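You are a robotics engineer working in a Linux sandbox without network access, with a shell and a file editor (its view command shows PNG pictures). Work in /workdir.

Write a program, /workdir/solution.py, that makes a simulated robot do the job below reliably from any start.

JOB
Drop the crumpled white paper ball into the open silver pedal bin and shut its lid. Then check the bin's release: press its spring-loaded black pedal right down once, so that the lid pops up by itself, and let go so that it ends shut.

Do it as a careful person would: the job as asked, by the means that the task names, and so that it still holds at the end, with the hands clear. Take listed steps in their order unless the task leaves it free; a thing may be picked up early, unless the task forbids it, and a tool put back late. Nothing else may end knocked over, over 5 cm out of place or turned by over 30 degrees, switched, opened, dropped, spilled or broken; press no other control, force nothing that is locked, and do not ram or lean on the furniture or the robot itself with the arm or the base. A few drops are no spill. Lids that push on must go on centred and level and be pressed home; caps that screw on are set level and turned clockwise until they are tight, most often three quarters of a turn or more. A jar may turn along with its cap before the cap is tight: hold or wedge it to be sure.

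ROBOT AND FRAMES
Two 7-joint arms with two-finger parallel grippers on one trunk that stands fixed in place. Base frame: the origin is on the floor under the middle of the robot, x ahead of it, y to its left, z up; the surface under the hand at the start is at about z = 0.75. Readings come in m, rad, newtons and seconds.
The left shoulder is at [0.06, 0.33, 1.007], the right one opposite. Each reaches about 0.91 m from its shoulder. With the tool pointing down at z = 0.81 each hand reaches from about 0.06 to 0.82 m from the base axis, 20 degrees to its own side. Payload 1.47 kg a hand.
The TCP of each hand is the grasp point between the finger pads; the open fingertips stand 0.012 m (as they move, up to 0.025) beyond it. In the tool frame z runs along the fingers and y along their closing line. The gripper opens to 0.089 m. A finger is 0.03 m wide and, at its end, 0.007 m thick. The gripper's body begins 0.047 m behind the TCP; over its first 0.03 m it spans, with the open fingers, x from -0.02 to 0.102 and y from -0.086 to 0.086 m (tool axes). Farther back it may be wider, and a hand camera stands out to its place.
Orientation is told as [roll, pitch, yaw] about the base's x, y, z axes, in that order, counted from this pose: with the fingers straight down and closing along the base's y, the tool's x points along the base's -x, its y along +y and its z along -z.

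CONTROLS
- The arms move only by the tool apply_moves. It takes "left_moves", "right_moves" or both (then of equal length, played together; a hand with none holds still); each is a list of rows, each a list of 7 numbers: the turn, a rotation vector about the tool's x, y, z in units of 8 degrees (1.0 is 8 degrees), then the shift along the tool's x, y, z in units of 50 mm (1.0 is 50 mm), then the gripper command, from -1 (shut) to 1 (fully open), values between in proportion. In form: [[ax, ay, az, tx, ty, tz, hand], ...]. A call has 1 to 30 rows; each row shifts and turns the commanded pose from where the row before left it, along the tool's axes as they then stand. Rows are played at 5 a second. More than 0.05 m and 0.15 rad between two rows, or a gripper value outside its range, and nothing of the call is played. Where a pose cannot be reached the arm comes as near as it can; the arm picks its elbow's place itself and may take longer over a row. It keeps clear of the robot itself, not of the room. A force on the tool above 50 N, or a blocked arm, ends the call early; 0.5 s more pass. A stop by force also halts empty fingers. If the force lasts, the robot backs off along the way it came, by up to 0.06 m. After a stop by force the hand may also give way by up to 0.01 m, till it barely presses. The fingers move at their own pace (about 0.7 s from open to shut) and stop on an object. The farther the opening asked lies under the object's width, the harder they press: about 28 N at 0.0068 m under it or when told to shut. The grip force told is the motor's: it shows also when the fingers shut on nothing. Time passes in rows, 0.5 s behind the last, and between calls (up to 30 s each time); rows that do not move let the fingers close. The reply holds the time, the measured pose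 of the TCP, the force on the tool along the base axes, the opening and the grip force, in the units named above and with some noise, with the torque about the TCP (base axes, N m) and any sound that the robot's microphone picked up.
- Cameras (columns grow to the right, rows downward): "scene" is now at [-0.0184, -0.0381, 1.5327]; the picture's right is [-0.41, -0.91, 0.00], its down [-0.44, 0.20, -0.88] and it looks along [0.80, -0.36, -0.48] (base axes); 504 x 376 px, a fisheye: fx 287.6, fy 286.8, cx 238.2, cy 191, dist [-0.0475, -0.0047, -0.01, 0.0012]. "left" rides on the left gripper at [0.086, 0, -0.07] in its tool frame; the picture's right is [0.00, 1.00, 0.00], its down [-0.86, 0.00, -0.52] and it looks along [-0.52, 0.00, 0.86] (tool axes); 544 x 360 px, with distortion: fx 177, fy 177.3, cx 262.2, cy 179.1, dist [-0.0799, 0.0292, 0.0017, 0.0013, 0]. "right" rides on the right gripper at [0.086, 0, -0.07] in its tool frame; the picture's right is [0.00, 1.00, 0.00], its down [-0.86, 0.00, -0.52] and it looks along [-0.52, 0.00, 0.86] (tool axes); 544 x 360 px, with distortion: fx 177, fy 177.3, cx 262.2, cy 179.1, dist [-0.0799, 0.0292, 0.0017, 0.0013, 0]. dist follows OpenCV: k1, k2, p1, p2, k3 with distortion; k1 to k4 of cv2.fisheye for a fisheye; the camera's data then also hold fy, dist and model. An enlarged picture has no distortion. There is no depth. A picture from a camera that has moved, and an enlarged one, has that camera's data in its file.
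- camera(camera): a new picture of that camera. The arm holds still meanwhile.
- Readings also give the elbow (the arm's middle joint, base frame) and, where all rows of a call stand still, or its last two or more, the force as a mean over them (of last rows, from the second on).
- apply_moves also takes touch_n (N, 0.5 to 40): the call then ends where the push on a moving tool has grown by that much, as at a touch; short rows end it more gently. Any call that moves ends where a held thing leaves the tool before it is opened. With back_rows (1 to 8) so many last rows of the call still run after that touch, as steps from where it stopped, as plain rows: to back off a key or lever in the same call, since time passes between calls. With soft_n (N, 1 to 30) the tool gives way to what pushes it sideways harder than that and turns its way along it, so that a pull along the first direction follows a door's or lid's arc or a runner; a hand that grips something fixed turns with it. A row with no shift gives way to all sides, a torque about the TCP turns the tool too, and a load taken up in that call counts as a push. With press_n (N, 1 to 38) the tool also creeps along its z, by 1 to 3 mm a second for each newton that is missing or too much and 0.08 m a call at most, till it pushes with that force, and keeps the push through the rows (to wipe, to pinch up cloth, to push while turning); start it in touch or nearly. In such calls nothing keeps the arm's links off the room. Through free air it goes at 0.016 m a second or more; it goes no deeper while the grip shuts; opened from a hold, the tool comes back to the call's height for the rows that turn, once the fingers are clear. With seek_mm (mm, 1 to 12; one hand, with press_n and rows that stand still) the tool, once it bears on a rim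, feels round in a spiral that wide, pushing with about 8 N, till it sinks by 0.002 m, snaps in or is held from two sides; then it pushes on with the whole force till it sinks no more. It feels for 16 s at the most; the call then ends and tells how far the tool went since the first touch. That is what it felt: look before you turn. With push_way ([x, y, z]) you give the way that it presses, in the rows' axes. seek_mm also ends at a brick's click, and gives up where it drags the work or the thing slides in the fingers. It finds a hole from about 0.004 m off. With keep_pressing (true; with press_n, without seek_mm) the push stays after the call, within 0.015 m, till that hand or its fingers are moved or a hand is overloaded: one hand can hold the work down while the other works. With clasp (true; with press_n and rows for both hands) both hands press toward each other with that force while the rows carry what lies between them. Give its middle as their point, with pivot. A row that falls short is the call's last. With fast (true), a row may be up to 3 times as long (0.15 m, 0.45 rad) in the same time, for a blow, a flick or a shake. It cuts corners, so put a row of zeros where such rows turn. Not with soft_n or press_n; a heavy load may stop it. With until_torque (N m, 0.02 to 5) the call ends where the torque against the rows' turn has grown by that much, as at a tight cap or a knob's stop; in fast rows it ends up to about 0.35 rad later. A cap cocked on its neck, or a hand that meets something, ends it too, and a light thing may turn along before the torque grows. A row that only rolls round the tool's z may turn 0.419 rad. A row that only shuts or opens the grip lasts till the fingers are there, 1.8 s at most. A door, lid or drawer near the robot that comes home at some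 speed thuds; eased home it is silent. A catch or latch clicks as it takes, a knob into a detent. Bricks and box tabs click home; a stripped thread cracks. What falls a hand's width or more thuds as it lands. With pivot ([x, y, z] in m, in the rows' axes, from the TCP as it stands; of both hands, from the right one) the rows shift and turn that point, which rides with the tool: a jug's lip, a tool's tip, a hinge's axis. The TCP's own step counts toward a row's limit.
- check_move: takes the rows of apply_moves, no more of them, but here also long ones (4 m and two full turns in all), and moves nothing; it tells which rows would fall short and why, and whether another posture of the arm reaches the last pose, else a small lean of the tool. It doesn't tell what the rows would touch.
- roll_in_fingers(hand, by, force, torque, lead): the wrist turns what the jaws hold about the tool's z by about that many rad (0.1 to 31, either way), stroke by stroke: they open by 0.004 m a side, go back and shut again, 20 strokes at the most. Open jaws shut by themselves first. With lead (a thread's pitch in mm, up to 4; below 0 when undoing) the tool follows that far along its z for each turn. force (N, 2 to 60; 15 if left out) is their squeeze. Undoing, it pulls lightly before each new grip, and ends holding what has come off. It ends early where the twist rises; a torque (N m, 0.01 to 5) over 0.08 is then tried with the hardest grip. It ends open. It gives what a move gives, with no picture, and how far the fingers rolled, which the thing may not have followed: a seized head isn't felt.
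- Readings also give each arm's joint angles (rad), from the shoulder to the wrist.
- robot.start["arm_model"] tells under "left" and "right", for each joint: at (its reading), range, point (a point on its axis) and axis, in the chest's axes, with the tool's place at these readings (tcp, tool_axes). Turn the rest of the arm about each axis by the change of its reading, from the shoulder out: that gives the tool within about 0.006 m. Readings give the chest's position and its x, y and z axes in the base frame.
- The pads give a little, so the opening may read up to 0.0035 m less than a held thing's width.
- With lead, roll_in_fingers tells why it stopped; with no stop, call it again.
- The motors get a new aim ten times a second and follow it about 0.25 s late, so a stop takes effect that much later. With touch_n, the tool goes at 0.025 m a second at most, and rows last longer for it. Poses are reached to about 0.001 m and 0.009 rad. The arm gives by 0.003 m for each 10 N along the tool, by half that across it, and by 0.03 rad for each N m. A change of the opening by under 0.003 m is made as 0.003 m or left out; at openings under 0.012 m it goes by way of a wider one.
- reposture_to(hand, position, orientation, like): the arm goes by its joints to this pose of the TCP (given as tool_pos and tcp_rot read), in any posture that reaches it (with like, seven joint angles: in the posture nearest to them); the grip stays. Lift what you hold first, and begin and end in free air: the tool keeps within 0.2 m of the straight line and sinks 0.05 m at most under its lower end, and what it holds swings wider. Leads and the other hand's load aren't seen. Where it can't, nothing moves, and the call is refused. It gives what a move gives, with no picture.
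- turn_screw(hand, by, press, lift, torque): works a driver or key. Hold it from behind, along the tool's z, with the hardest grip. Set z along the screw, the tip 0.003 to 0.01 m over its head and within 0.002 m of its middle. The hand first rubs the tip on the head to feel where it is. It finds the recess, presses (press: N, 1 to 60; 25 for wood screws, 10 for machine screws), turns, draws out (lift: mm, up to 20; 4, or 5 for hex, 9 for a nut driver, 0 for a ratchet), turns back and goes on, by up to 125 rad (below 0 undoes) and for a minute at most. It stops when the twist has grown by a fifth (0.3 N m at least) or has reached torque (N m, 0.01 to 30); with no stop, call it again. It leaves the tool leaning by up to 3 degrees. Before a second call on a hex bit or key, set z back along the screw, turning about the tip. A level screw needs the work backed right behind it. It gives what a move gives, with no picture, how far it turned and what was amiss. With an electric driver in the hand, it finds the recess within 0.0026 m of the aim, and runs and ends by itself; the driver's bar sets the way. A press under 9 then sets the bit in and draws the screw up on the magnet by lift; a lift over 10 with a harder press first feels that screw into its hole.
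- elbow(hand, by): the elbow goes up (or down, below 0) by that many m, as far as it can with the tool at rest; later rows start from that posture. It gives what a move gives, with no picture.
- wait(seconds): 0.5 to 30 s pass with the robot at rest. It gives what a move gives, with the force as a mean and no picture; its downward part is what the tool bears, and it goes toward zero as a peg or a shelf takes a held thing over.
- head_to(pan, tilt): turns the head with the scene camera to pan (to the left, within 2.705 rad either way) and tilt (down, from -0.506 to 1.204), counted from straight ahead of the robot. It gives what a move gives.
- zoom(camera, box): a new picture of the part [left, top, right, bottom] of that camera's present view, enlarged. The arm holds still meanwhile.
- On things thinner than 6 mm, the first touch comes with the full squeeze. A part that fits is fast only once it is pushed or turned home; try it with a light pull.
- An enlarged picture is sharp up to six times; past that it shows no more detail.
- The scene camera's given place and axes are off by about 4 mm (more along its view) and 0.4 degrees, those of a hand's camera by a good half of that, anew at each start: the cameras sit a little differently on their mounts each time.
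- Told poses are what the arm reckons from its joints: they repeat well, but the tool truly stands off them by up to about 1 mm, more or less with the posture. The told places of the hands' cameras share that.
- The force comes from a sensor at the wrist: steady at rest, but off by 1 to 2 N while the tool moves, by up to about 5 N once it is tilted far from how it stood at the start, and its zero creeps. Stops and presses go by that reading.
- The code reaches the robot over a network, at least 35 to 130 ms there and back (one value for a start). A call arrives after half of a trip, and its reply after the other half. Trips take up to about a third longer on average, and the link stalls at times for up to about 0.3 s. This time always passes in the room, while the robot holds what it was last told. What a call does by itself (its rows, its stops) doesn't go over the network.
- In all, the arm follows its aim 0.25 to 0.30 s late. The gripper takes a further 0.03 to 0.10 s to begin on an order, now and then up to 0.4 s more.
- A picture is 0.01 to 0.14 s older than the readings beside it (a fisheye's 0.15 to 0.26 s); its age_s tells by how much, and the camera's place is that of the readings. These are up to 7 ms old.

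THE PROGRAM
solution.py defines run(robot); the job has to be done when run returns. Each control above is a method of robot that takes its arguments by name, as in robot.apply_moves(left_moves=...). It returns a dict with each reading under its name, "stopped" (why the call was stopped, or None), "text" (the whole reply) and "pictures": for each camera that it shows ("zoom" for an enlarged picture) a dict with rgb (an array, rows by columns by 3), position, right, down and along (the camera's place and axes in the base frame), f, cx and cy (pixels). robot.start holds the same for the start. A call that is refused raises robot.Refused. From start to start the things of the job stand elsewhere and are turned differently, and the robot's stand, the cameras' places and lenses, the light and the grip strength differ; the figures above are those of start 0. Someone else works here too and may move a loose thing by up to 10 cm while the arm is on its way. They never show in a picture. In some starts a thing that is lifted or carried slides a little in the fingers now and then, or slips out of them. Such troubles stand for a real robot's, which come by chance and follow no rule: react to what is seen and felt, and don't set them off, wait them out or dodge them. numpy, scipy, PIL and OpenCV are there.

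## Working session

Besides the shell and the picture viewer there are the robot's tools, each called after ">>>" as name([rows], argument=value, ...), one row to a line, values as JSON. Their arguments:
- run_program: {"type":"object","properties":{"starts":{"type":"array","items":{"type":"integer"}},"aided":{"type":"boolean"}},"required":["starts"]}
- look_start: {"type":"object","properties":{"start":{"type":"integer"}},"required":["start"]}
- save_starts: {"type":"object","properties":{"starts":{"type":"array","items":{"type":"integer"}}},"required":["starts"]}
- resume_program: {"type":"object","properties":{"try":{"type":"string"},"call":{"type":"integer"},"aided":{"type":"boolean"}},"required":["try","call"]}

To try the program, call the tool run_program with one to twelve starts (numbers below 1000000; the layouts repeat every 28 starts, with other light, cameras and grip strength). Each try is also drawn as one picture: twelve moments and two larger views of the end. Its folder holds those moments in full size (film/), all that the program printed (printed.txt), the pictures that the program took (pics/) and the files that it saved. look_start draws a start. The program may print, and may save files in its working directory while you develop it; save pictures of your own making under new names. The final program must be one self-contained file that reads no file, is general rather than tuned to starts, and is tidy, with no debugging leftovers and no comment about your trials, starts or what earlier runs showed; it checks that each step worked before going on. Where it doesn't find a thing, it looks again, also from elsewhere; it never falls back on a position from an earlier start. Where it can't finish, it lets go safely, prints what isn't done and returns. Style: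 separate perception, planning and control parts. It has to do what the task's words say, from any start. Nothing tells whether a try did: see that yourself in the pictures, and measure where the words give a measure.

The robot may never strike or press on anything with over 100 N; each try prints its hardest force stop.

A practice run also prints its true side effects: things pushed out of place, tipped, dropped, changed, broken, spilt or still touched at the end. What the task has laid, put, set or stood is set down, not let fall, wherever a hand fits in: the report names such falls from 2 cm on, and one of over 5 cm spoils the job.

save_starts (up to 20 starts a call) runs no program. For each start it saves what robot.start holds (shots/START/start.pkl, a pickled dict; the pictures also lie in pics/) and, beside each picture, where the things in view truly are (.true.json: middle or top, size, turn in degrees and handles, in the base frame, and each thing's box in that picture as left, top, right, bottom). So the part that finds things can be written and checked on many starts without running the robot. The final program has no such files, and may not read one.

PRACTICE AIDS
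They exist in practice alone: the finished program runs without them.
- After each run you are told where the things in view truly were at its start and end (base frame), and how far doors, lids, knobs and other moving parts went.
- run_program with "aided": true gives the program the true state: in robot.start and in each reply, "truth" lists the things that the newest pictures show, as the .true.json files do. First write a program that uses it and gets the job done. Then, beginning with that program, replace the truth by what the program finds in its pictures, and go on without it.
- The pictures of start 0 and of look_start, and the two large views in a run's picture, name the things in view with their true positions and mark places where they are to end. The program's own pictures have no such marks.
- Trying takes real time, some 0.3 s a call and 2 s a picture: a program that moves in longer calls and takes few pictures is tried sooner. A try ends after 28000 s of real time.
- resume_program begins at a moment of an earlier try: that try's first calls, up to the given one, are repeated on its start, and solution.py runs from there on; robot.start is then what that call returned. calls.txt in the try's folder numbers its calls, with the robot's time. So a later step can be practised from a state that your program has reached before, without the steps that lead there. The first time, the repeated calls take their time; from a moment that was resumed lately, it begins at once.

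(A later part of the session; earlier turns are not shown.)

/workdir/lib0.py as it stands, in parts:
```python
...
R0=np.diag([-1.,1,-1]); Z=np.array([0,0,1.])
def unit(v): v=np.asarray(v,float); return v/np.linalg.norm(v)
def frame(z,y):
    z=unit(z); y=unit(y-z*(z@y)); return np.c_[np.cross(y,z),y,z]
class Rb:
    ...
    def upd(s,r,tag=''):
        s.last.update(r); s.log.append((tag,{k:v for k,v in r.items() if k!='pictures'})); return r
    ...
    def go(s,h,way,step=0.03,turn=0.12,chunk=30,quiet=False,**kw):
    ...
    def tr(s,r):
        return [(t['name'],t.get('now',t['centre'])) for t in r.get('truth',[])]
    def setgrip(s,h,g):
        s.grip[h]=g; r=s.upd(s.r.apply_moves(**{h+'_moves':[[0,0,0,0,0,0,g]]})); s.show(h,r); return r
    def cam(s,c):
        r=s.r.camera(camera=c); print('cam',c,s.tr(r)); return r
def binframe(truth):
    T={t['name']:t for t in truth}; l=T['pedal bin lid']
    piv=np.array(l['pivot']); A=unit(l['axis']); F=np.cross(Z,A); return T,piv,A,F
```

>>> run_program(starts=[1], aided=true)

```text
start 1: the program ran to its end; ended at 29 s after 36 calls; force stops 0; side effects: none; picture: runs/005_start1/film.png
truly, at the start (base frame, m): paper ball middle [0.311, -0.116, 0.763], turned -11.0 degrees; pedal bin lid middle [0.663, -0.145, 1.224], turned to 94.0 degrees (shut 0.0, open 94.0); pedal middle [0.435, 0.046, 0.789], turned to -0.0 degrees (shut 0.0, open 6.0)
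truly, at the end (base frame, m): paper ball middle [0.311, -0.116, 0.763], turned -11.0 degrees; pedal bin lid middle [0.549, -0.049, 1.113], turned to -0.0 degrees (shut 0.0, open 94.0); pedal middle [0.435, 0.046, 0.789], turned to -0.0 degrees (shut 0.0, open 6.0); pedal bin middle [0.55, -0.05, 0.922], turned -130.0 degrees
truly, parts that move: pedal bin lid turns from 0 (shut) to 94 (open) degrees: 94 at the start, -0 to 94 on the way, -0 at the end; pedal turns from 0 (shut) to 6 (open) degrees: -0 at the start, -0 to -0 on the way, -0 at the end
 0.0448 0.2 q [-0.63, -1.347, 1.147, 2.649, 2.665, 1.058, -3.053] {'stopped': None, "right joints allow a turn about the tool's z of": [6.283, 0.0]} [] [('paper ball', [0.311, -0.116, 0.763]), ('pedal bin lid', 0.4), ('pedal', -0.0), ('pedal bin', [0.55, -0.05, 0.922])]
   err [ 0.0005 -0.0001  0.    ] 0.006
cam scene [('paper ball', [0.311, -0.116, 0.763]), ('pedal bin lid', 0.4), ('pedal', -0.0), ('pedal bin', [0.55, -0.05, 0.922])]
27.3 right [0.4268, 0.0204, 1.1172] F [0.7, 0.1, -0.1] gap 0.0448 0.1 q [-0.651, -1.412, 1.183, 2.665, 2.709, 1.087, -3.053] {'stopped': None, 'right hand out of reach, approached as far as the arm can': "row 2 (row 2: the arm would meet the robot's body; short by 0.006 m and 0.017 rad)", "right joints allow a turn about the tool's z of": [6.283, 0.0]} [] [('paper ball', [0.311, -0.116, 0.763]), ('pedal bin lid', -0.0), ('pedal', -0.0), ('pedal bin', [0.55, -0.05, 0.922])]
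   err [ 0.0013 -0.0004  0.0142] 0.056
cam scene [('paper ball', [0.311, -0.116, 0.763]), ('pedal bin lid', -0.0), ('pedal', -0.0), ('pedal bin', [0.55, -0.05, 0.922])]
28.1 right [0.4267, 0.0204, 1.1173] F [0.6, 0.0, 0.0] gap 0.0448 0.1 q [-0.649, -1.41, 1.183, 2.665, 2.709, 1.087, -3.053] {'stopped': None, 'right hand out of reach, approached as far as the arm can': "row 1 (row 1: the arm would meet the robot's body; short by 0.009 m and 0.035 rad)", "right joints allow a turn about the tool's z of": [6.283, 0.0]} [] [('paper ball', [0.311, -0.116, 0.763]), ('pedal bin lid', -0.0), ('pedal', -0.0), ('pedal bin', [0.55, -0.05, 0.922])]
   err [0.0007 0.     0.0375] 0.143
cam scene [('paper ball', [0.311, -0.116, 0.763]), ('pedal bin lid', -0.0), ('pedal', -0.0), ('pedal bin', [0.55, -0.05, 0.922])]
29.0 right [0.4267, 0.0204, 1.1173] F [0.6, 0.0, 0.0] gap 0.0448 0.0 q [-0.649, -1.41, 1.183, 2.665, 2.709, 1.087, -3.053] {'stopped': None, 'right hand out of reach, approached as far as the arm can': "row 1 (row 1: the arm would meet the robot's body; short by 0.026 m and 0.017 rad)", "right joints allow a turn about the tool's z of": [6.283, 0.0]} [] [('paper ball', [0.311, -0.116, 0.763]), ('pedal bin lid', -0.0), ('pedal', -0.0), ('pedal bin', [0.55, -0.05, 0.922])]
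   err [0.0759 0.0676 0.0143] 0.056
cam scene [('paper ball', [0.311, -0.116, 0.763]), ('pedal bin lid', -0.0), ('pedal', -0.0), ('pedal bin', [0.55, -0.05, 0.922])]
cam right [('paper ball', [0.311, -0.116, 0.763]), ('pedal bin lid', -0.0), ('pedal', -0.0), ('pedal bin', [0.55, -0.05, 0.922])]
```

```bash
cd /workdir; sed -e "s/('paper ball', \[[^]]*\]), //; s/\"right joints allow a turn about the tool's z of\"/roll/; s/'stopped': None, //" runs/005_start1/printed.txt | grep -v '^cam' | cut -c1-260
```

```text
[-0.769   0.6392  0.    ]
7.5 right [0.5512, -0.279, 1.3638] F [0.1, 0.0, -0.1] gap 0.0887 0.0 q [0.572, -0.485, -0.602, 1.972, 1.288, 0.857, -1.487] {roll: [4.538, -1.571]} [] [('pedal bin lid', 94.0), ('pedal', -0.0)]
   err [-0.0003 -0.     -0.0003] 0.007
8.8 right [0.551, -0.2785, 1.3633] F [0.2, 0.1, 0.0] gap 0.0448 0.1 q [0.571, -0.487, -0.6, 1.974, 1.29, 0.855, -1.487] {roll: [4.538, -1.571]} [] [('pedal bin lid', 94.0), ('pedal', -0.0)]
10.2 right [0.6224, -0.1946, 1.3647] F [0.3, -0.2, 0.1] gap 0.0448 0.1 q [0.681, -0.216, -0.585, 1.785, 1.491, 0.768, -1.548] {roll: [4.538, -1.396]} [] [('pedal bin lid', 94.0), ('pedal', -0.0)]
   err [ 0.0006 -0.0002  0.0006] 0.005
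11.7 right [0.6469, -0.1638, 1.3643] F [0.2, -0.5, 0.2] gap 0.0448 0.0 q [0.7, -0.11, -0.574, 1.7, 1.552, 0.74, -1.562] {roll: [4.538, -1.396]} [] [('pedal bin lid', 94.0), ('pedal', -0.0)]
   err [-0.0005 -0.0002  0.0002] 0.01
13.0 right [0.6263, -0.1458, 1.3643] F [0.2, 0.0, -0.3] gap 0.0448 0.0 q [0.723, -0.18, -0.517, 1.763, 1.531, 0.66, -1.66] {roll: [4.712, -1.396]} [] [('pedal bin lid', 92.0), ('pedal', -0.0)]
   err [ 0.0003  0.     -0.0007] 0.004
14.1 right [0.6113, -0.1336, 1.3643] F [0.3, -0.1, 0.4] gap 0.0448 0.0 q [0.733, -0.223, -0.475, 1.803, 1.51, 0.609, -1.724] {roll: [4.712, -1.222]} [] [('pedal bin lid', 87.7), ('pedal', -0.0)]
   err [-0.0004  0.0004  0.0003] 0.006
15.1 right [0.5979, -0.1231, 1.362] F [0.4, -0.2, 0.0] gap 0.0448 0.1 q [0.745, -0.264, -0.436, 1.847, 1.522, 0.553, -1.815] {roll: [4.887, -1.222]} [] [('pedal bin lid', 84.0), ('pedal', -0.0)]
   err [ 0.0004 -0.0009  0.0003] 0.003
16.8 right [0.5633, -0.0931, 1.3495] F [0.2, -0.2, -0.3] gap 0.0448 0.1 q [0.773, -0.349, -0.339, 1.953, 1.571, 0.421, -2.049] {roll: [5.061, -0.873]} [] [('pedal bin lid', 72.9), ('pedal', -0.0)]
   err [ 0.0004  0.0004 -0.0008] 0.005
18.4 right [0.5305, -0.0661, 1.3317] F [0.2, 0.1, -0.4] gap 0.0448 0.0 q [0.798, -0.414, -0.253, 2.042, 1.681, 0.312, -2.313] {roll: [5.411, -0.698]} [] [('pedal bin lid', 55.4), ('pedal', -0.0)]
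   err [0.0001 0.0003 0.0003] 0.004
20.5 right [0.4875, -0.0312, 1.2895] F [-0.3, 0.0, -0.2] gap 0.0448 1.1 q [0.773, -0.464, -0.119, 2.152, 2.04, 0.234, -2.896] {roll: [6.283, -0.175]} [] [('pedal bin lid', 40.4), ('pedal', -0.0)]
   err [-0.     -0.0004 -0.0004] 0.006
22.5 right [0.4541, -0.0028, 1.2361] F [0.4, 0.4, -0.8] gap 0.0448 1.0 q [-0.016, -0.62, 0.55, 2.351, 2.271, 0.548, -3.06] {roll: [6.283, -0.524]} [] [('pedal bin lid', 25.4), ('pedal', -0.0), ('pedal bin', [0.55, -0.05, 0.922])]
   err [-0.0003  0.0005  0.0006] 0.004
24.6 right [0.433, 0.0142, 1.1711] F [0.5, 0.0, -1.2] gap 0.0448 0.3 q [-0.49, -1.044, 0.963, 2.548, 2.484, 0.892, -3.06] {roll: [6.283, -0.349]} [] [('pedal bin lid', 10.3), ('pedal', -0.0), ('pedal bin', [0.55, -0.05, 0.922])]
   err [-0.0002 -0.0001 -0.0006] 0.004
26.2 right [0.427, 0.0198, 1.1262] F [1.0, -0.2, -0.8] gap 0.0448 0.2 q [-0.63, -1.347, 1.147, 2.649, 2.665, 1.058, -3.053] {roll: [6.283, 0.0]} [] [('pedal bin lid', 0.4), ('pedal', -0.0), ('pedal bin', [0.55, -0.05, 0.922])]
   err [ 0.0005 -0.0001  0.    ] 0.006
27.3 right [0.4268, 0.0204, 1.1172] F [0.7, 0.1, -0.1] gap 0.0448 0.1 q [-0.651, -1.412, 1.183, 2.665, 2.709, 1.087, -3.053] {'right hand out of reach, approached as far as the arm can': "row 2 (row 2: the arm would meet the robot's body; short by 0.006 m and 
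   err [ 0.0013 -0.0004  0.0142] 0.056
28.1 right [0.4267, 0.0204, 1.1173] F [0.6, 0.0, 0.0] gap 0.0448 0.1 q [-0.649, -1.41, 1.183, 2.665, 2.709, 1.087, -3.053] {'right hand out of reach, approached as far as the arm can': "row 1 (row 1: the arm would meet the robot's body; short by 0.009 m and 0.
   err [0.0007 0.     0.0375] 0.143
29.0 right [0.4267, 0.0204, 1.1173] F [0.6, 0.0, 0.0] gap 0.0448 0.0 q [-0.649, -1.41, 1.183, 2.665, 2.709, 1.087, -3.053] {'right hand out of reach, approached as far as the arm can': "row 1 (row 1: the arm would meet the robot's body; short by 0.026 m and 0.
   err [0.0759 0.0676 0.0143] 0.056
```

View /workdir/runs/005_start1/film.png

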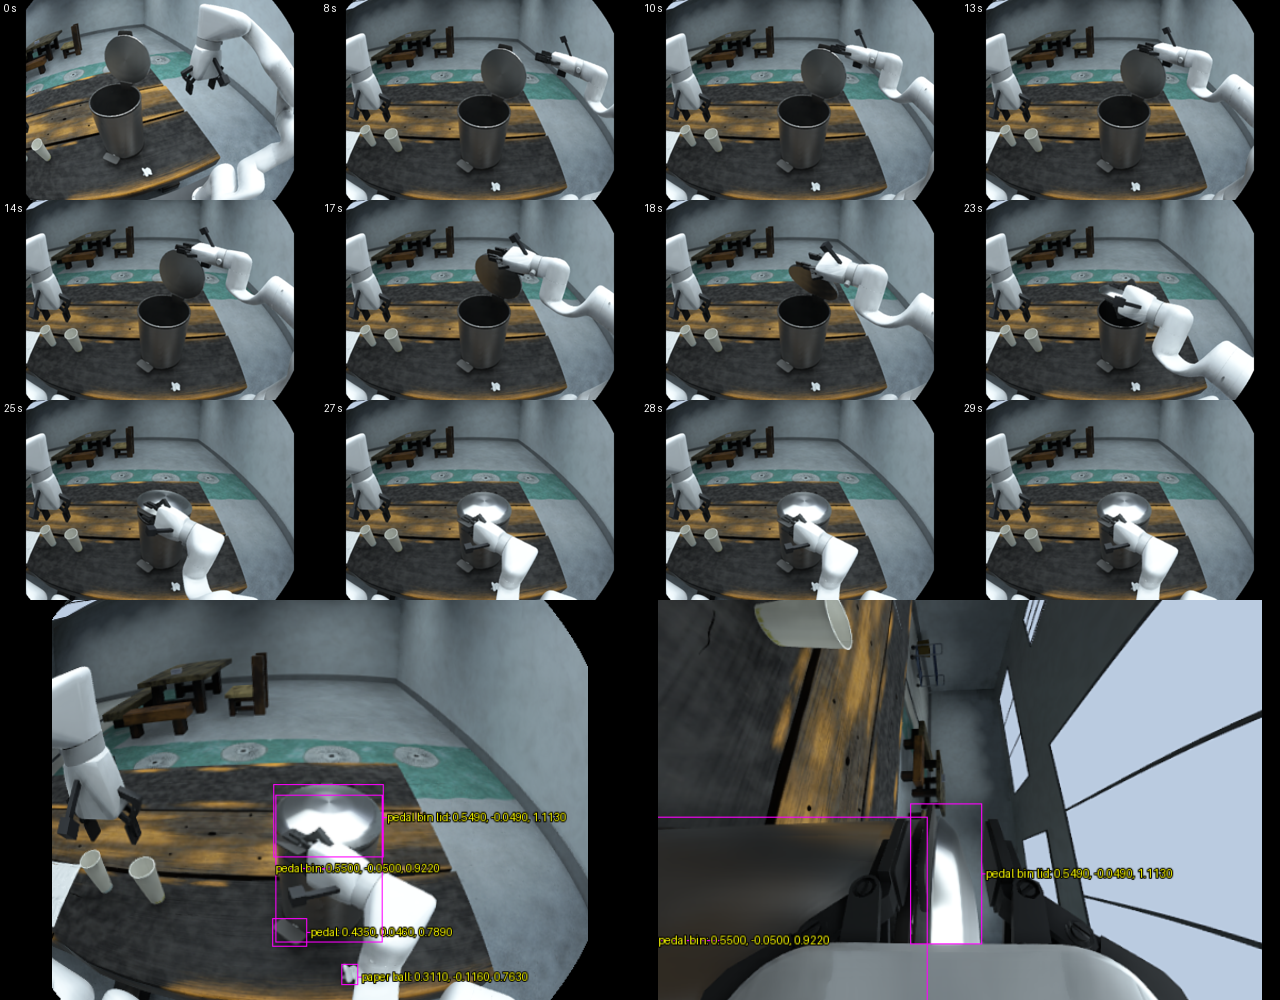

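```bash
cd /workdir; cat > t2.py <<'E'
def run(robot):
    b=Rb(robot); T,piv,A,F=binframe(robot.start['truth']); print(F)
    b.upd(robot.head_to(pan=0,tilt=0.6))
    def lid(deg,rad=0.266,back=0.0,n=0):
        t=np.radians(deg); U=F*np.cos(t)+Z*np.sin(t); N=-F*np.sin(t)+Z*np.cos(t)
        z=A; x=U; R=np.c_[x,np.cross(z,x),z]
        return piv+U*rad+N*(0.004+n)-A*(0.025+back),R
    h='right'
    p,R=lid(94,back=0.15)
    b.setgrip(h,-1.0)
    b.go(h,[(np.array([0.42,-0.36,1.33]),R),lid(94,back=0.15,n=0.04),lid(94,back=-0.02,n=0.04)])
    b.go(h,[lid(80,back=-0.02,n=0.014)],step=0.01); b.cam('scene')
    for d in [74,70,67,64,61,58]:
        r=b.go(h,[lid(d,back=-0.02,n=0.014)],step=0.01); 
        for i in range(3):
            r=robot.wait(seconds=0.5); print(r['time'],r['text'].split('head pan')[1], b.tr(r))
        b.cam('scene')
    b.go(h,[lid(58,back=0.15,rad=0.3)]); b.cam('scene')
    h='left'
    ped=np.array(T['pedal']['handles'][0])
    tl=np.radians(25); z=-Z*np.cos(tl)-F*np.sin(tl); R=frame(z,A)
    print(R)
    b.setgrip(h,-1.0)
    P=ped+F*0.005
    b.go(h,[(P+Z*0.3+F*0.15,R),(P+Z*0.06+F*0.02,R)]); b.cam('left'); b.cam('scene')
    b.go(h,[(P+Z*0.035,R)]); b.cam('left')
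    for dz in np.arange(0.028,-0.03,-0.003):
        r=b.go(h,[(P+Z*dz,R)],step=0.002); b.cam('scene')
        if r[h+'_contact_force'][2]>30: break
    b.cam('left')
    for dz in np.arange(dz+0.004,0.04,0.004):
        r=b.go(h,[(P+Z*dz,R)],step=0.002); b.cam('scene')
    pickle.dump(b.log,open('log.pkl','wb'))
E
cat lib0.py t2.py > solution.py
```

```text
(no output)
```

>>> run_program(starts=[1], aided=true)

```text
start 1: the program ran to its end; ended at 77 s after 93 calls; force stops 0; side effects: none; picture: runs/006_start1/film.png
truly, at the start (base frame, m): paper ball middle [0.311, -0.116, 0.763], turned -11.0 degrees; pedal bin lid middle [0.663, -0.145, 1.224], turned to 94.0 degrees (shut 0.0, open 94.0); pedal middle [0.435, 0.046, 0.789], turned to -0.0 degrees (shut 0.0, open 6.0)
truly, at the end (base frame, m): paper ball middle [0.311, -0.116, 0.763], turned -11.0 degrees; pedal bin lid middle [0.549, -0.049, 1.113], turned to -0.0 degrees (shut 0.0, open 94.0); pedal middle [0.435, 0.046, 0.789], turned to -0.0 degrees (shut 0.0, open 6.0); pedal bin middle [0.55, -0.05, 0.922], turned -130.0 degrees
truly, parts that move: pedal bin lid turns from 0 (shut) to 94 (open) degrees: 94 at the start, -0 to 94 on the way, -0 at the end; pedal turns from 0 (shut) to 6 (open) degrees: -0 at the start, -0 to 6.5 on the way, -0 at the end
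2.3 left [0.4291, 0.0512, 0.8139] F [-3.6, 3.0, 8.9] gap 0.0 22.2 q [2.229, -1.035, -1.655, 2.477, -1.698, 0.826, -2.122] {'stopped': None, "left joints allow a turn about the tool's z of": [0.873, -5.236]} [] [('paper ball', [0.311, -0.116, 0.763]), ('pedal bin lid', 21.0), ('pedal', 2.0), ('pedal bin', [0.55, -0.05, 0.922])]
   err [-0.0001  0.     -0.0001] 0.008
cam scene [('paper ball', [0.311, -0.116, 0.763]), ('pedal bin lid', 20.9), ('pedal', 2.0), ('pedal bin', [0.55, -0.05, 0.922])]
73.5 left [0.4293, 0.0508, 0.8184] F [-3.4, 1.7, 9.8] gap 0.0 22.0 q [2.229, -1.028, -1.639, 2.471, -1.665, 0.84, -2.131] {'stopped': None, "left joints allow a turn about the tool's z of": [0.873, -5.236]} [] [('paper ball', [0.311, -0.116, 0.763]), ('pedal bin lid', 10.3), ('pedal', 1.0), ('pedal bin', [0.55, -0.05, 0.922])]
   err [ 0.0001 -0.0004  0.0004] 0.006
cam scene [('paper ball', [0.311, -0.116, 0.763]), ('pedal bin lid', 10.2), ('pedal', 1.0), ('pedal bin', [0.55, -0.05, 0.922])]
74.6 left [0.4295, 0.051, 0.8222] F [-3.1, 1.5, 9.9] gap 0.0 21.8 q [2.22, -1.026, -1.627, 2.473, -1.653, 0.84, -2.142] {'stopped': None, "left joints allow a turn about the tool's z of": [0.873, -5.236]} [] [('paper ball', [0.311, -0.116, 0.763]), ('pedal bin lid', 1.3), ('pedal', 0.1), ('pedal bin', [0.55, -0.05, 0.922])]
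   err [ 0.0003 -0.0002  0.0002] 0.005
cam scene [('paper ball', [0.311, -0.116, 0.763]), ('pedal bin lid', 1.2), ('pedal', 0.1), ('pedal bin', [0.55, -0.05, 0.922])]
75.7 left [0.4294, 0.0512, 0.8229] F [0.0, -0.9, 2.2] gap 0.0 22.0 q [2.213, -1.026, -1.625, 2.477, -1.656, 0.834, -2.142] {'stopped': None, "left joints allow a turn about the tool's z of": [0.873, -5.236], 'heard': 'thud'} [] [('paper ball', [0.311, -0.116, 0.763]), ('pedal bin lid', -0.0), ('pedal', 0.0), ('pedal bin', [0.55, -0.05, 0.922])]
   err [ 0.0002  0.     -0.0031] 0.003
cam scene [('paper ball', [0.311, -0.116, 0.763]), ('pedal bin lid', -0.0), ('pedal', 0.0), ('pedal bin', [0.55, -0.05, 0.922])]
77.1 left [0.43, 0.0519, 0.8283] F [-0.1, 0.1, -0.3] gap 0.0 22.8 q [2.204, -1.021, -1.607, 2.477, -1.635, 0.84, -2.154] {'stopped': None, "left joints allow a turn about the tool's z of": [0.873, -5.236]} [] [('paper ball', [0.311, -0.116, 0.763]), ('pedal bin lid', -0.0), ('pedal', -0.0), ('pedal bin', [0.55, -0.05, 0.922])]
   err [ 0.0008  0.0007 -0.0017] 0.002
cam scene [('paper ball', [0.311, -0.116, 0.763]), ('pedal bin lid', -0.0), ('pedal', -0.0), ('pedal bin', [0.55, -0.05, 0.922])]
```

```bash
cd /workdir; cat > pr.sh <<'E'
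sed -e "s/('paper ball', \[[^]]*\]), //; s/, ('pedal bin', \[[^]]*\])//; s/\"[a-z]* joints allow a turn about the tool's z of\": \[[^]]*\]//; s/'stopped': None, //; s/'pedal bin lid'/lid/" $1 | grep -v '^cam' | grep -v '  err' | cut -c1-260
E
sh pr.sh runs/006_start1/printed.txt | sed 's/gap.*q \[[^]]*\]//'
```

```text
[-0.769   0.6392  0.    ]
2.7 right [0.3273, -0.3302, 1.23] F [0.0, -0.1, 0.0]  {} [] [(lid, 94.0), ('pedal', -0.0)]
9.4 right [0.6185, -0.2605, 1.3601] F [0.6, 0.0, 0.2]  {} [] [(lid, 94.0), ('pedal', -0.0)]
10.8 right [0.6906, -0.1735, 1.3609] F [0.5, 0.2, 0.6]  {} [] [(lid, 94.0), ('pedal', -0.0)]
13.4 right [0.6205, -0.1152, 1.3637] F [0.1, -0.6, 0.3]  {} [] [(lid, 75.8), ('pedal', -0.0)]
14.7 right [0.6002, -0.0985, 1.3599] F [0.3, 0.2, -0.2]  {} [] [(lid, 66.2), ('pedal', -0.0)]
15.7 , tilt: [0.0, 0.602] [(lid, 9.5), ('pedal', -0.0)]
16.8 , tilt: [0.0, 0.602]
heard: thud [(lid, -0.0), ('pedal', -0.0)]
17.8 , tilt: [0.0, 0.602] [(lid, -0.0), ('pedal', -0.0)]
18.9 right [0.5859, -0.086, 1.3547] F [0.5, 0.1, 0.1]  {} [] [(lid, -0.0), ('pedal', -0.0)]
19.9 , tilt: [0.0, 0.602] [(lid, -0.0), ('pedal', -0.0)]
21.0 , tilt: [0.0, 0.602] [(lid, -0.0), ('pedal', -0.0)]
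22.0 , tilt: [0.0, 0.602] [(lid, -0.0), ('pedal', -0.0)]
23.1 right [0.5747, -0.078, 1.3513] F [0.6, -0.4, 0.0]  {} [] [(lid, -0.0), ('pedal', -0.0)]
24.1 , tilt: [0.0, 0.602] [(lid, -0.0), ('pedal', -0.0)]
25.1 , tilt: [0.0, 0.602] [(lid, -0.0), ('pedal', -0.0)]
26.2 , tilt: [0.0, 0.602] [(lid, -0.0), ('pedal', -0.0)]
27.2 right [0.5662, -0.0703, 1.3457] F [0.4, 0.0, 0.0]  {} [] [(lid, -0.0), ('pedal', -0.0)]
28.3 , tilt: [0.0, 0.602] [(lid, -0.0), ('pedal', -0.0)]
29.3 , tilt: [0.0, 0.602] [(lid, -0.0), ('pedal', -0.0)]
30.4 , tilt: [0.0, 0.602] [(lid, -0.0), ('pedal', -0.0)]
31.4 right [0.5558, -0.0605, 1.3406] F [0.1, 0.2, -0.2]  {} [] [(lid, -0.0), ('pedal', -0.0)]
32.5 , tilt: [0.0, 0.602] [(lid, -0.0), ('pedal', -0.0)]
33.5 , tilt: [0.0, 0.602] [(lid, -0.0), ('pedal', -0.0)]
34.5 , tilt: [0.0, 0.602] [(lid, -0.0), ('pedal', -0.0)]
35.6 right [0.5458, -0.0543, 1.3335] F [0.3, 0.1, -0.3]  {} [] [(lid, -0.0), ('pedal', -0.0)]
36.6 , tilt: [0.0, 0.602] [(lid, -0.0), ('pedal', -0.0)]
37.7 , tilt: [0.0, 0.602] [(lid, -0.0), ('pedal', -0.0)]
38.7 , tilt: [0.0, 0.602] [(lid, -0.0), ('pedal', -0.0)]
40.6 right [0.4144, -0.1646, 1.3553] F [0.2, 0.5, -0.6]  {} [] [(lid, -0.0), ('pedal', -0.0)]
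[[-0.697   0.6392  0.325 ]
 [ 0.5793  0.769  -0.2701]
 [-0.4226 -0.     -0.9063]]
42.0 left [0.327, 0.3294, 1.2301] F [-0.1, 0.0, 0.0]  {} [] [(lid, -0.0), ('pedal', -0.0)]
46.2 left [0.4123, 0.0639, 0.8545] F [0.1, 0.3, 0.2]  {} [] [(lid, -0.0), ('pedal', -0.0)]
47.4 left [0.43, 0.0516, 0.8279] F [0.3, 0.3, -0.4]  {} [] [(lid, -0.0), ('pedal', -0.0)]
48.6 left [0.4291, 0.0517, 0.8231] F [0.1, 0.3, 0.5]  {} [] [(lid, -0.0), ('pedal', 0.0)]
49.9 left [0.429, 0.0513, 0.8229] F [-1.3, 3.7, 8.6]  {} [] [(lid, -0.0), ('pedal', 0.0)]
51.3 left [0.4292, 0.0513, 0.8181] F [-1.8, 4.3, 13.4]  {} [] [(lid, 11.1), ('pedal', 1.1)]
52.6 left [0.4292, 0.0514, 0.8125] F [-1.7, 4.0, 12.8]  {} [] [(lid, 24.0), ('pedal', 2.3)]
53.6 left [0.4292, 0.0513, 0.8093] F [-1.5, 4.0, 11.6]  {} [] [(lid, 31.6), ('pedal', 3.0)]
54.7 left [0.4292, 0.0513, 0.8071] F [-1.0, 3.4, 10.8]  {} [] [(lid, 37.1), ('pedal', 3.5)]
55.7 left [0.4293, 0.0508, 0.8033] F [-1.4, 3.0, 9.5]  {, 'heard': 'click'} [] [(lid, 46.0), ('pedal', 4.4)]
56.8 left [0.4293, 0.051, 0.8004] F [-0.7, 2.6, 8.6]  {} [] [(lid, 52.4), ('pedal', 5.0)]
57.8 left [0.4294, 0.0507, 0.798] F [0.8, 1.7, 7.6]  {} [] [(lid, 58.6), ('pedal', 5.6)]
58.9 left [0.4299, 0.051, 0.7946] F [1.3, -0.4, 6.3]  {} [] [(lid, 66.8), ('pedal', 6.4)]
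60.0 left [0.4296, 0.0507, 0.7936] F [1.8, 1.0, 11.0]  {} [] [(lid, 68.2), ('pedal', 6.5)]
61.2 left [0.4296, 0.0506, 0.7935] F [0.6, 1.7, 19.1]  {} [] [(lid, 68.2), ('pedal', 6.5)]
62.7 left [0.4296, 0.0508, 0.7934] F [-0.3, 6.2, 33.6]  {} [] [(lid, 68.3), ('pedal', 6.5)]
63.8 left [0.4295, 0.0507, 0.7933] F [0.1, 8.1, 40.0]  {} [] [(lid, 68.3), ('pedal', 6.5)]
64.6 left [0.4295, 0.0508, 0.7934] F [0.8, 6.0, 38.9]  {} [] [(lid, 68.3), ('pedal', 6.5)]
65.9 left [0.4297, 0.0508, 0.7934] F [3.8, 1.6, 27.7]  {} [] [(lid, 68.3), ('pedal', 6.5)]
67.5 left [0.4268, 0.0525, 0.7935] F [3.1, -1.8, 11.5]  {} [] [(lid, 68.2), ('pedal', 6.5)]
69.6 left [0.4268, 0.053, 0.8019] F [-2.5, 2.0, 5.0]  {} [] [(lid, 48.5), ('pedal', 4.6)]
71.2 left [0.4291, 0.0511, 0.8113] F [-3.0, 3.2, 8.0]  {} [] [(lid, 27.5), ('pedal', 2.6)]
72.3 left [0.4291, 0.0512, 0.8139] F [-3.6, 3.0, 8.9]  {} [] [(lid, 21.0), ('pedal', 2.0)]
73.5 left [0.4293, 0.0508, 0.8184] F [-3.4, 1.7, 9.8]  {} [] [(lid, 10.3), ('pedal', 1.0)]
74.6 left [0.4295, 0.051, 0.8222] F [-3.1, 1.5, 9.9]  {} [] [(lid, 1.3), ('pedal', 0.1)]
75.7 left [0.4294, 0.0512, 0.8229] F [0.0, -0.9, 2.2]  {, 'heard': 'thud'} [] [(lid, -0.0), ('pedal', 0.0)]
77.1 left [0.43, 0.0519, 0.8283] F [-0.1, 0.1, -0.3]  {} [] [(lid, -0.0), ('pedal', -0.0)]
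```

View /workdir/runs/006_start1/film.png

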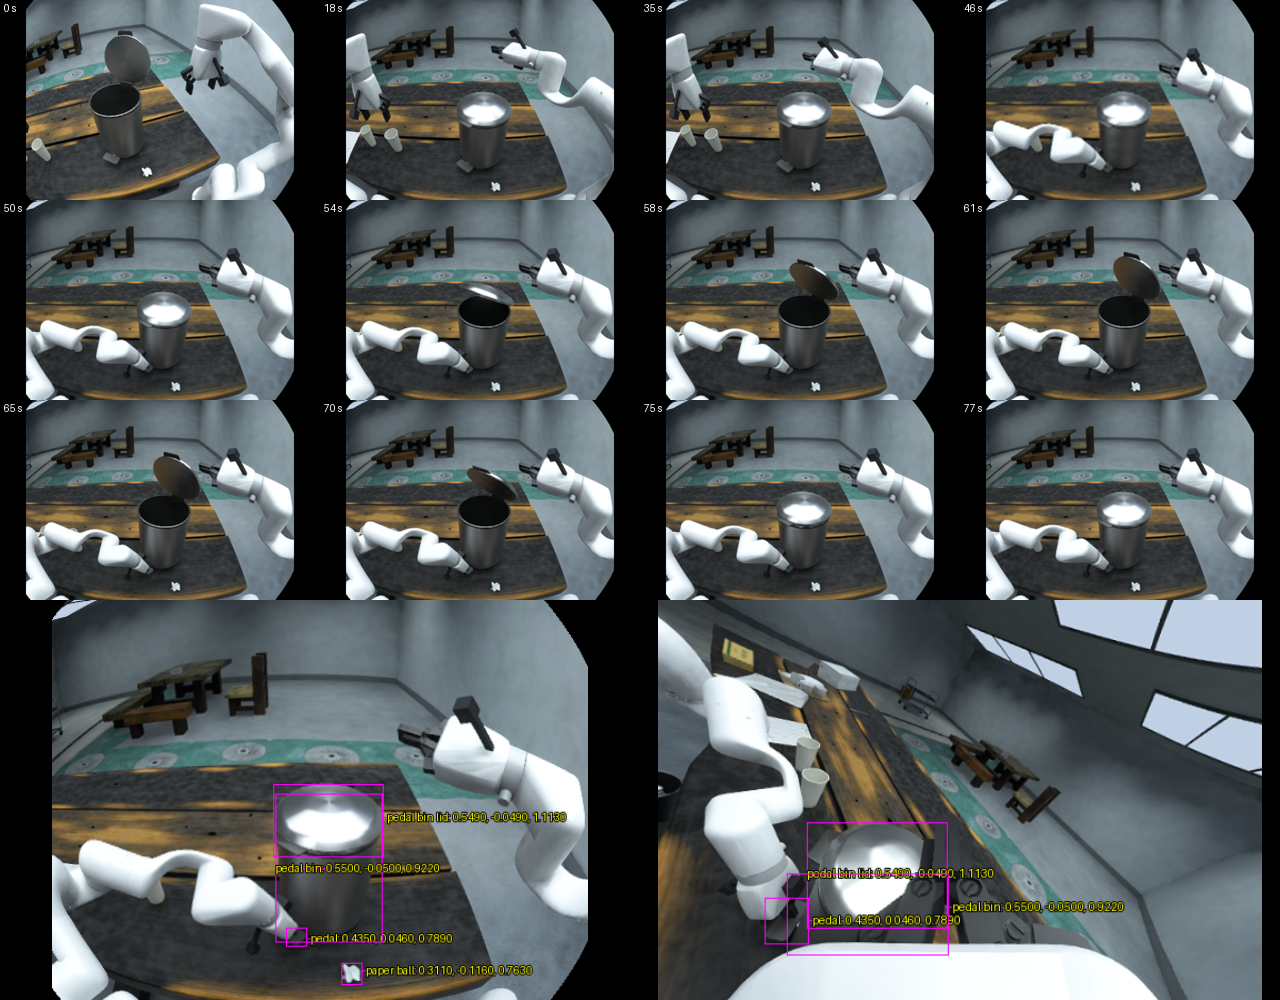

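```bash
cd /workdir; cat > kin.py <<'E'
from lib0 import *
class Arm:
    def __init__(s,start,h):
        m=start['arm_model'][h]; s.at=np.array(m['at']); s.rng=np.array(m['range'])
        c=np.array(start['chest position']); s.pt=np.array(m['point'])+c; s.ax=np.array([unit(a) for a in m['axis']])
        s.tcp=np.array(m['tcp'])+c; s.R=Rot.from_matrix(np.array(m['tool_axes']).T).as_matrix()
        s.K=np.array([np.cross(np.eye(3),a) for a in s.ax]); s.K2=s.K@s.K
    def fk(s,q):
        d=q-s.at; Rs=np.eye(3)+np.sin(d)[:,None,None]*s.K+(1-np.cos(d))[:,None,None]*s.K2
        R=np.eye(3); t=np.zeros(3); P=np.zeros((7,3)); A=np.zeros((7,3))
        for i in range(7):
            P[i]=R@s.pt[i]+t; A[i]=R@s.ax[i]
            R=R@Rs[i]; t=P[i]-R@s.pt[i]
        return R@s.tcp+t,R@s.R,P,A
    def jac(s,q):
        p,R,P,A=s.fk(q); return p,R,np.vstack([np.cross(A,p-P).T,A.T])
    def ik(s,q,p1,R1,W=np.ones(7),it=8):
        q=q.copy()
        for i in range(it):
            p,R,J=s.jac(q); e=np.r_[p1-p,Rot.from_matrix(R1@R.T).as_rotvec()]
            if np.abs(e).max()<1e-4: break
            Jw=J*W; q=np.clip(q+W*(Jw.T@np.linalg.solve(Jw@Jw.T+1e-4*np.eye(6),e)),*s.rng.T)
        return q
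    def follow(s,q,p1,R1,**k):
        p,R,_,_=s.fk(q); w=Rot.from_matrix(R.T@R1).as_rotvec(); n=int(max(np.linalg.norm(p1-p)/0.02,np.linalg.norm(w)/0.06))+1
        for i in range(1,n+1): q=s.ik(q,p+(p1-p)*i/n,R@Rot.from_rotvec(w*i/n).as_matrix(),**k)
        return q
def pose(r,h): return np.array(r[h+'_tool_pos']), Rot.from_euler('xyz',r[h+'_tcp_rot']).as_matrix()@R0
if __name__=='__main__':
    st=pickle.load(open('shots/1/start.pkl','rb'))
    for run in ['005','006']:
      log=pickle.load(open(f'runs/{run}_start1/log.pkl','rb'))
      for h in ['right','left']:
        a=Arm(st,h); q=a.at
        for tag,r in log:
            if h+'_joint angles' not in r: continue
            q1=np.array(r[h+'_joint angles'])
            if np.abs(q1-q).max()<0.05: continue
            p,R=pose(r,h); qs=a.follow(q,p,R)
            print(h,q1,'d',(qs-q1).round(2),'fkerr',(a.fk(q1)[0]-p),'elb',r[h+'_elbow'],a.fk(qs)[2][3].round(3))
            q=q1
E
python3 kin.py | cut -c1-250
```

```text
right [ 0.572 -0.485 -0.602  1.972  1.288  0.857 -1.487] d [ 0.15 -0.06 -0.08  0.01 -0.09 -0.08  0.03] fkerr [ 0.0002  0.0002 -0.0001] elb [-0.0069, -0.408, 1.2861] [-0.005 -0.432  1.279]
right [ 0.681 -0.216 -0.585  1.785  1.491  0.768 -1.548] d [ 0.01 -0.   -0.01  0.   -0.   -0.   -0.  ] fkerr [ 0.     -0.0002  0.0005] elb [0.063, -0.365, 1.3031] [ 0.063 -0.366  1.303]
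right [ 0.7   -0.11  -0.574  1.7    1.552  0.74  -1.562] d [ 0.01 -0.   -0.   -0.   -0.   -0.   -0.  ] fkerr [ 0.0002 -0.0004 -0.0004] elb [0.087, -0.3442, 1.3028] [ 0.087 -0.344  1.303]
right [ 0.723 -0.18  -0.517  1.763  1.531  0.66  -1.66 ] d [ 0.  0. -0. -0. -0.  0. -0.] fkerr [ 0.     -0.0006  0.0003] elb [0.0721, -0.3539, 1.3031] [ 0.072 -0.354  1.303]
right [ 0.733 -0.223 -0.475  1.803  1.51   0.609 -1.724] d [ 0. -0. -0.  0. -0.  0. -0.] fkerr [ 0.0005 -0.0005 -0.0003] elb [0.0619, -0.3609, 1.3029] [ 0.062 -0.361  1.303]
right [ 0.745 -0.264 -0.436  1.847  1.522  0.553 -1.815] d [ 0. -0. -0.  0.  0. -0. -0.] fkerr [0.0002 0.     0.0002] elb [0.0528, -0.3669, 1.302] [ 0.052 -0.367  1.302]
right [ 0.773 -0.349 -0.339  1.953  1.571  0.421 -2.049] d [ 0.01 -0.   -0.    0.   -0.   -0.   -0.  ] fkerr [ 0.0004 -0.0001 -0.0003] elb [0.034, -0.3801, 1.2991] [ 0.034 -0.381  1.299]
right [ 0.798 -0.414 -0.253  2.042  1.681  0.312 -2.313] d [ 0.01  0.   -0.01 -0.   -0.   -0.   -0.  ] fkerr [-0.0003 -0.0004  0.0005] elb [0.0199, -0.3899, 1.2962] [ 0.02  -0.391  1.296]
right [ 0.773 -0.464 -0.119  2.152  2.04   0.234 -2.896] d [-0.01 -0.    0.01  0.   -0.    0.    0.  ] fkerr [ 0.0004 -0.0004 -0.0002] elb [0.004, -0.394, 1.292] [ 0.003 -0.393  1.292]
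right [-0.016 -0.62   0.55   2.351  2.271  0.548 -3.06 ] d [ 0.06  0.02 -0.04 -0.01  0.01 -0.03  0.01] fkerr [ 0.0001 -0.0008 -0.    ] elb [-0.0731, -0.3011, 1.272] [-0.068 -0.31   1.275]
right [-0.49  -1.044  0.963  2.548  2.484  0.892 -3.06 ] d [ 0.    0.    0.    0.    0.   -0.    0.01] fkerr [-0.0004  0.0005  0.0008] elb [-0.1302, -0.1801, 1.1799] [-0.13  -0.18   1.181]
right [-0.63  -1.347  1.147  2.649  2.665  1.058 -3.053] d [ 0.  0. -0. -0. -0. -0. -0.] fkerr [ 0.0004 -0.0004 -0.0007] elb [-0.1391, -0.1259, 1.0931] [-0.139 -0.127  1.094]
right [-0.651 -1.412  1.183  2.665  2.709  1.087 -3.053] d [ 0.    0.01  0.   -0.    0.   -0.   -0.  ] fkerr [ 0.0002 -0.0003  0.0004] elb [-0.138, -0.118, 1.0729] [-0.138 -0.119  1.074]
right [ 0.716 -0.244 -0.763  1.787  1.428  0.908 -1.546] d [ 0.26 -0.09 -0.17  0.01 -0.11 -0.1   0.02] fkerr [-0.0002  0.0012 -0.0003] elb [0.058, -0.3801, 1.3] [ 0.058 -0.408  1.294]
right [ 0.745  0.082 -0.759  1.538  1.646  0.895 -1.534] d [ 0.02  0.   -0.02 -0.    0.    0.   -0.  ] fkerr [-0.0005  0.0005  0.0003] elb [0.13, -0.315, 1.2961] [ 0.13  -0.314  1.296]
right [ 0.867 -0.188 -0.56   1.765  1.52   0.559 -1.806] d [ 0.03 -0.   -0.02 -0.   -0.   -0.01 -0.  ] fkerr [-0.0002  0.0004 -0.0004] elb [0.0739, -0.357, 1.303] [ 0.075 -0.358  1.303]
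right [ 0.885 -0.244 -0.501  1.826  1.532  0.478 -1.932] d [ 0.01 -0.   -0.   -0.   -0.   -0.    0.  ] fkerr [ 0.0001  0.0003 -0.0007] elb [0.0632, -0.366, 1.302] [ 0.063 -0.367  1.302]
right [ 0.897 -0.279 -0.459  1.868  1.548  0.421 -2.03 ] d [ 0. -0. -0. -0.  0. -0. -0.] fkerr [-0.     -0.     -0.0002] elb [0.056, -0.3723, 1.3019] [ 0.056 -0.372  1.302]
right [ 0.906 -0.305 -0.433  1.897  1.569  0.387 -2.108] d [ 0. -0. -0.  0. -0.  0.  0.] fkerr [ 0.0003 -0.0006  0.0008] elb [0.0511, -0.377, 1.3009] [ 0.051 -0.377  1.301]
right [ 0.965 -0.33  -0.445  1.923  1.592  0.337 -2.192] d [-0.05  0.01  0.03  0.    0.01  0.02  0.  ] fkerr [-0.0004  0.0001  0.001 ] elb [0.0499, -0.384, 1.3] [ 0.048 -0.38   1.3  ]
right [ 0.972 -0.346 -0.412  1.948  1.616  0.293 -2.269] d [ 0.  0. -0. -0.  0. -0. -0.] fkerr [-0.0002 -0.0001  0.0002] elb [0.0469, -0.3859, 1.2992] [ 0.047 -0.387  1.299]
right [ 0.977 -0.365 -0.389  1.976  1.672  0.264 -2.372] d [ 0.01 -0.   -0.    0.    0.   -0.   -0.  ] fkerr [ 0.0004 -0.0005  0.0003] elb [0.043, -0.3899, 1.298] [ 0.044 -0.391  1.298]
right [ 0.649 -0.927 -0.195  2.388  1.168  0.372 -1.869] d [ 0.01 -0.   -0.    0.   -0.01 -0.01  0.01] fkerr [-0.0001 -0.0003 -0.    ] elb [-0.0959, -0.4608, 1.2241] [-0.095 -0.463  1.224]
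left [ 2.091 -1.026 -1.473  2.546 -1.546  0.888 -2.197] d [-0.    0.03 -0.    0.    0.01 -0.03 -0.  ] fkerr [ 0.0001 -0.0004  0.0004] elb [0.228, 0.519, 1.163] [0.225 0.516 1.171]
left [ 2.204 -1.028 -1.607  2.478 -1.644  0.845 -2.15 ] d [ 0. -0.  0.  0. -0.  0.  0.] fkerr [0.0002 0.0002 0.0002] elb [0.251, 0.5018, 1.1568] [0.252 0.502 1.156]
left [ 2.234 -1.033 -1.66   2.473 -1.691  0.829 -2.124] d [-0. -0.  0.  0. -0.  0. -0.] fkerr [ 0.0003  0.0002 -0.0003] elb [0.2581, 0.4982, 1.153] [0.258 0.499 1.152]
left [ 2.264 -1.042 -1.709  2.468 -1.749  0.819 -2.091] d [ 0.  0.  0. -0.  0.  0.  0.] fkerr [-0.0002  0.0003 -0.0006] elb [0.2641, 0.4939, 1.1489] [0.264 0.494 1.149]
left [ 2.251 -1.044 -1.686  2.47  -1.698  0.836 -2.119] d [ 0.    0.01 -0.   -0.    0.   -0.01  0.  ] fkerr [-0.0003 -0.0001 -0.0001] elb [0.262, 0.4959, 1.149] [0.261 0.495 1.151]
left [ 2.22  -1.026 -1.627  2.473 -1.653  0.84  -2.142] d [-0. -0.  0.  0.  0.  0. -0.] fkerr [ 0.0003  0.     -0.    ] elb [0.254, 0.4991, 1.1561] [0.254 0.5   1.156]
```

```bash
cd /workdir; cat > camlib.py <<'E'
import numpy as np, cv2, json, pickle, glob, os
def loadpic(path):
    p=json.load(open(path[:-4]+'.json')); p={k:(np.array(v) if isinstance(v,list) else v) for k,v in p.items()}
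    p['rgb']=cv2.imread(path)[:,:,::-1].copy(); return p
def proj(p,P):
    d=np.asarray(P,float)-p['position']; x,y,z=d@p['right'],d@p['down'],d@p['along']
    m=p.get('model'); k=p.get('dist')
    if m=='fisheye':
        r=np.hypot(x,y)+1e-12; th=np.arctan2(r,z); td=th*(1+k[0]*th**2+k[1]*th**4+k[2]*th**6+k[3]*th**8); a,b=td*x/r,td*y/r
    else:
        a,b=x/z,y/z
        if m=='radial':
            r2=a*a+b*b; g=1+k[0]*r2+k[1]*r2**2+k[4]*r2**3
            a,b=a*g+2*k[2]*a*b+k[3]*(r2+2*a*a),b*g+k[2]*(r2+2*b*b)+2*k[3]*a*b
    return np.stack([p['cx']+p['f']*a,p['cy']+p.get('fy',p['f'])*b],-1)
E
cat > ov.py <<'E'
from kin import *; from camlib import *
st=pickle.load(open('shots/1/start.pkl','rb'))
log=pickle.load(open('runs/006_start1/log.pkl','rb'))
print([t for t in log[-1][1]['truth'] if t['name']=='pedal bin'])
for s in range(0,40,5):
    d=pickle.load(open(f'shots/{s}/start.pkl','rb'))
    print([(c,p['f'],p['cx'],p['cy'],p['rgb'].shape) for c,p in d['pictures'].items()])
def spheres(a,q,gap):
    p,R,P,A=a.fk(q); S=[]
    bend=P[4]-0.3425*A[4]*np.sign(A[4]@(P[4]-P[3]))
    for t in np.linspace(0,1,5): S.append((P[1]+(P[2]-P[1])*t,0.06))
    S.append((P[3],0.07))
    for t in np.linspace(0,1,6): S.append((bend+(P[4]-bend)*t,0.05))
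    for z in [-0.247,-0.2,-0.15,-0.1]: S.append((p+R@[0,0,z],0.045))
    S.append((p+R@[0.086,0,-0.07],0.02))
    for y in (-1,1): S.append((p+R@[0,y*(gap/2+.004),0.01],0.005)); S.append((p+R@[0,y*0.07,-0.06],0.016))
    S.append((P[4]+A[5]*0.08,0.01))
    return S
ims=[]
def draw(pic,qs):
    im=cv2.resize(pic['rgb'],None,fx=2,fy=2,interpolation=cv2.INTER_CUBIC)
    for h,(q,g) in qs.items():
        for c,r in spheres(Arm(st,h),np.array(q),g):
            d=c-pic['position']; u=unit(np.cross(d,Z)); v=unit(np.cross(d,u)); t=np.linspace(0,6.28,24)[:,None]
            cv2.polylines(im,[((proj(pic,c+r*(u*np.cos(t)+v*np.sin(t)))+.5)*2-.5).round().astype(np.int32)],True,(255,0,0) if r!=0.01 else (0,255,0))
    ims.append(im)
r=log[-1][1]
draw(loadpic(sorted(glob.glob('runs/006_start1/pics/*scene.png'))[-1]),{h:(r[h+'_joint angles'],r[h+'_finger_gap']) for h in('left','right')})
st=pickle.load(open('shots/6/start.pkl','rb'));draw(st['pictures']['scene'],{h:(st[h+'_joint angles'],st[h+'_finger_gap']) for h in('left','right')})
st=pickle.load(open('shots/0/start.pkl','rb'));draw(st['pictures']['scene'],{h:(st[h+'_joint angles'],st[h+'_finger_gap']) for h in('left','right')})
log=pickle.load(open('runs/005_start1/log.pkl','rb')); r=log[10][1]
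draw(loadpic(sorted(glob.glob('runs/005_start1/pics/*scene.png'))[9]),{h:(r[h+'_joint angles'],r[h+'_finger_gap']) for h in('left','right')})
cv2.imwrite('v/a.png',np.vstack([np.hstack(ims[:2]),np.hstack(ims[2:])])[:,:,::-1])
E
python3 ov.py
```

```text
[{'name': 'pedal bin', 'centre': [0.55, -0.05, 0.922], 'size': [0.25, 0.25, 0.345], 'yaw': -130.0, 'tilt': 0, 'foot_top_z': [0.75, 1.095]}]
[('scene', 287.6, 238.2, 191.0, (376, 504, 3)), ('right', 177.0, 262.2, 179.1, (360, 544, 3)), ('left', 177.0, 262.2, 179.1, (360, 544, 3))]
[('scene', 287.6, 238.2, 191.0, (376, 504, 3)), ('right', 177.0, 262.2, 179.1, (360, 544, 3)), ('left', 177.0, 262.2, 179.1, (360, 544, 3))]
[('scene', 287.6, 238.2, 191.0, (376, 504, 3)), ('right', 177.0, 262.2, 179.1, (360, 544, 3)), ('left', 177.0, 262.2, 179.1, (360, 544, 3))]
[('scene', 287.6, 238.2, 191.0, (376, 504, 3)), ('right', 177.0, 262.2, 179.1, (360, 544, 3)), ('left', 177.0, 262.2, 179.1, (360, 544, 3))]
[('scene', 287.6, 238.2, 191.0, (376, 504, 3)), ('right', 177.0, 262.2, 179.1, (360, 544, 3)), ('left', 177.0, 262.2, 179.1, (360, 544, 3))]
[('scene', 287.6, 238.2, 191.0, (376, 504, 3)), ('right', 177.0, 262.2, 179.1, (360, 544, 3)), ('left', 177.0, 262.2, 179.1, (360, 544, 3))]
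[('scene', 287.6, 238.2, 191.0, (376, 504, 3)), ('right', 177.0, 262.2, 179.1, (360, 544, 3)), ('left', 177.0, 262.2, 179.1, (360, 544, 3))]
[('scene', 287.6, 238.2, 191.0, (376, 504, 3)), ('right', 177.0, 262.2, 179.1, (360, 544, 3)), ('left', 177.0, 262.2, 179.1, (360, 544, 3))]
```

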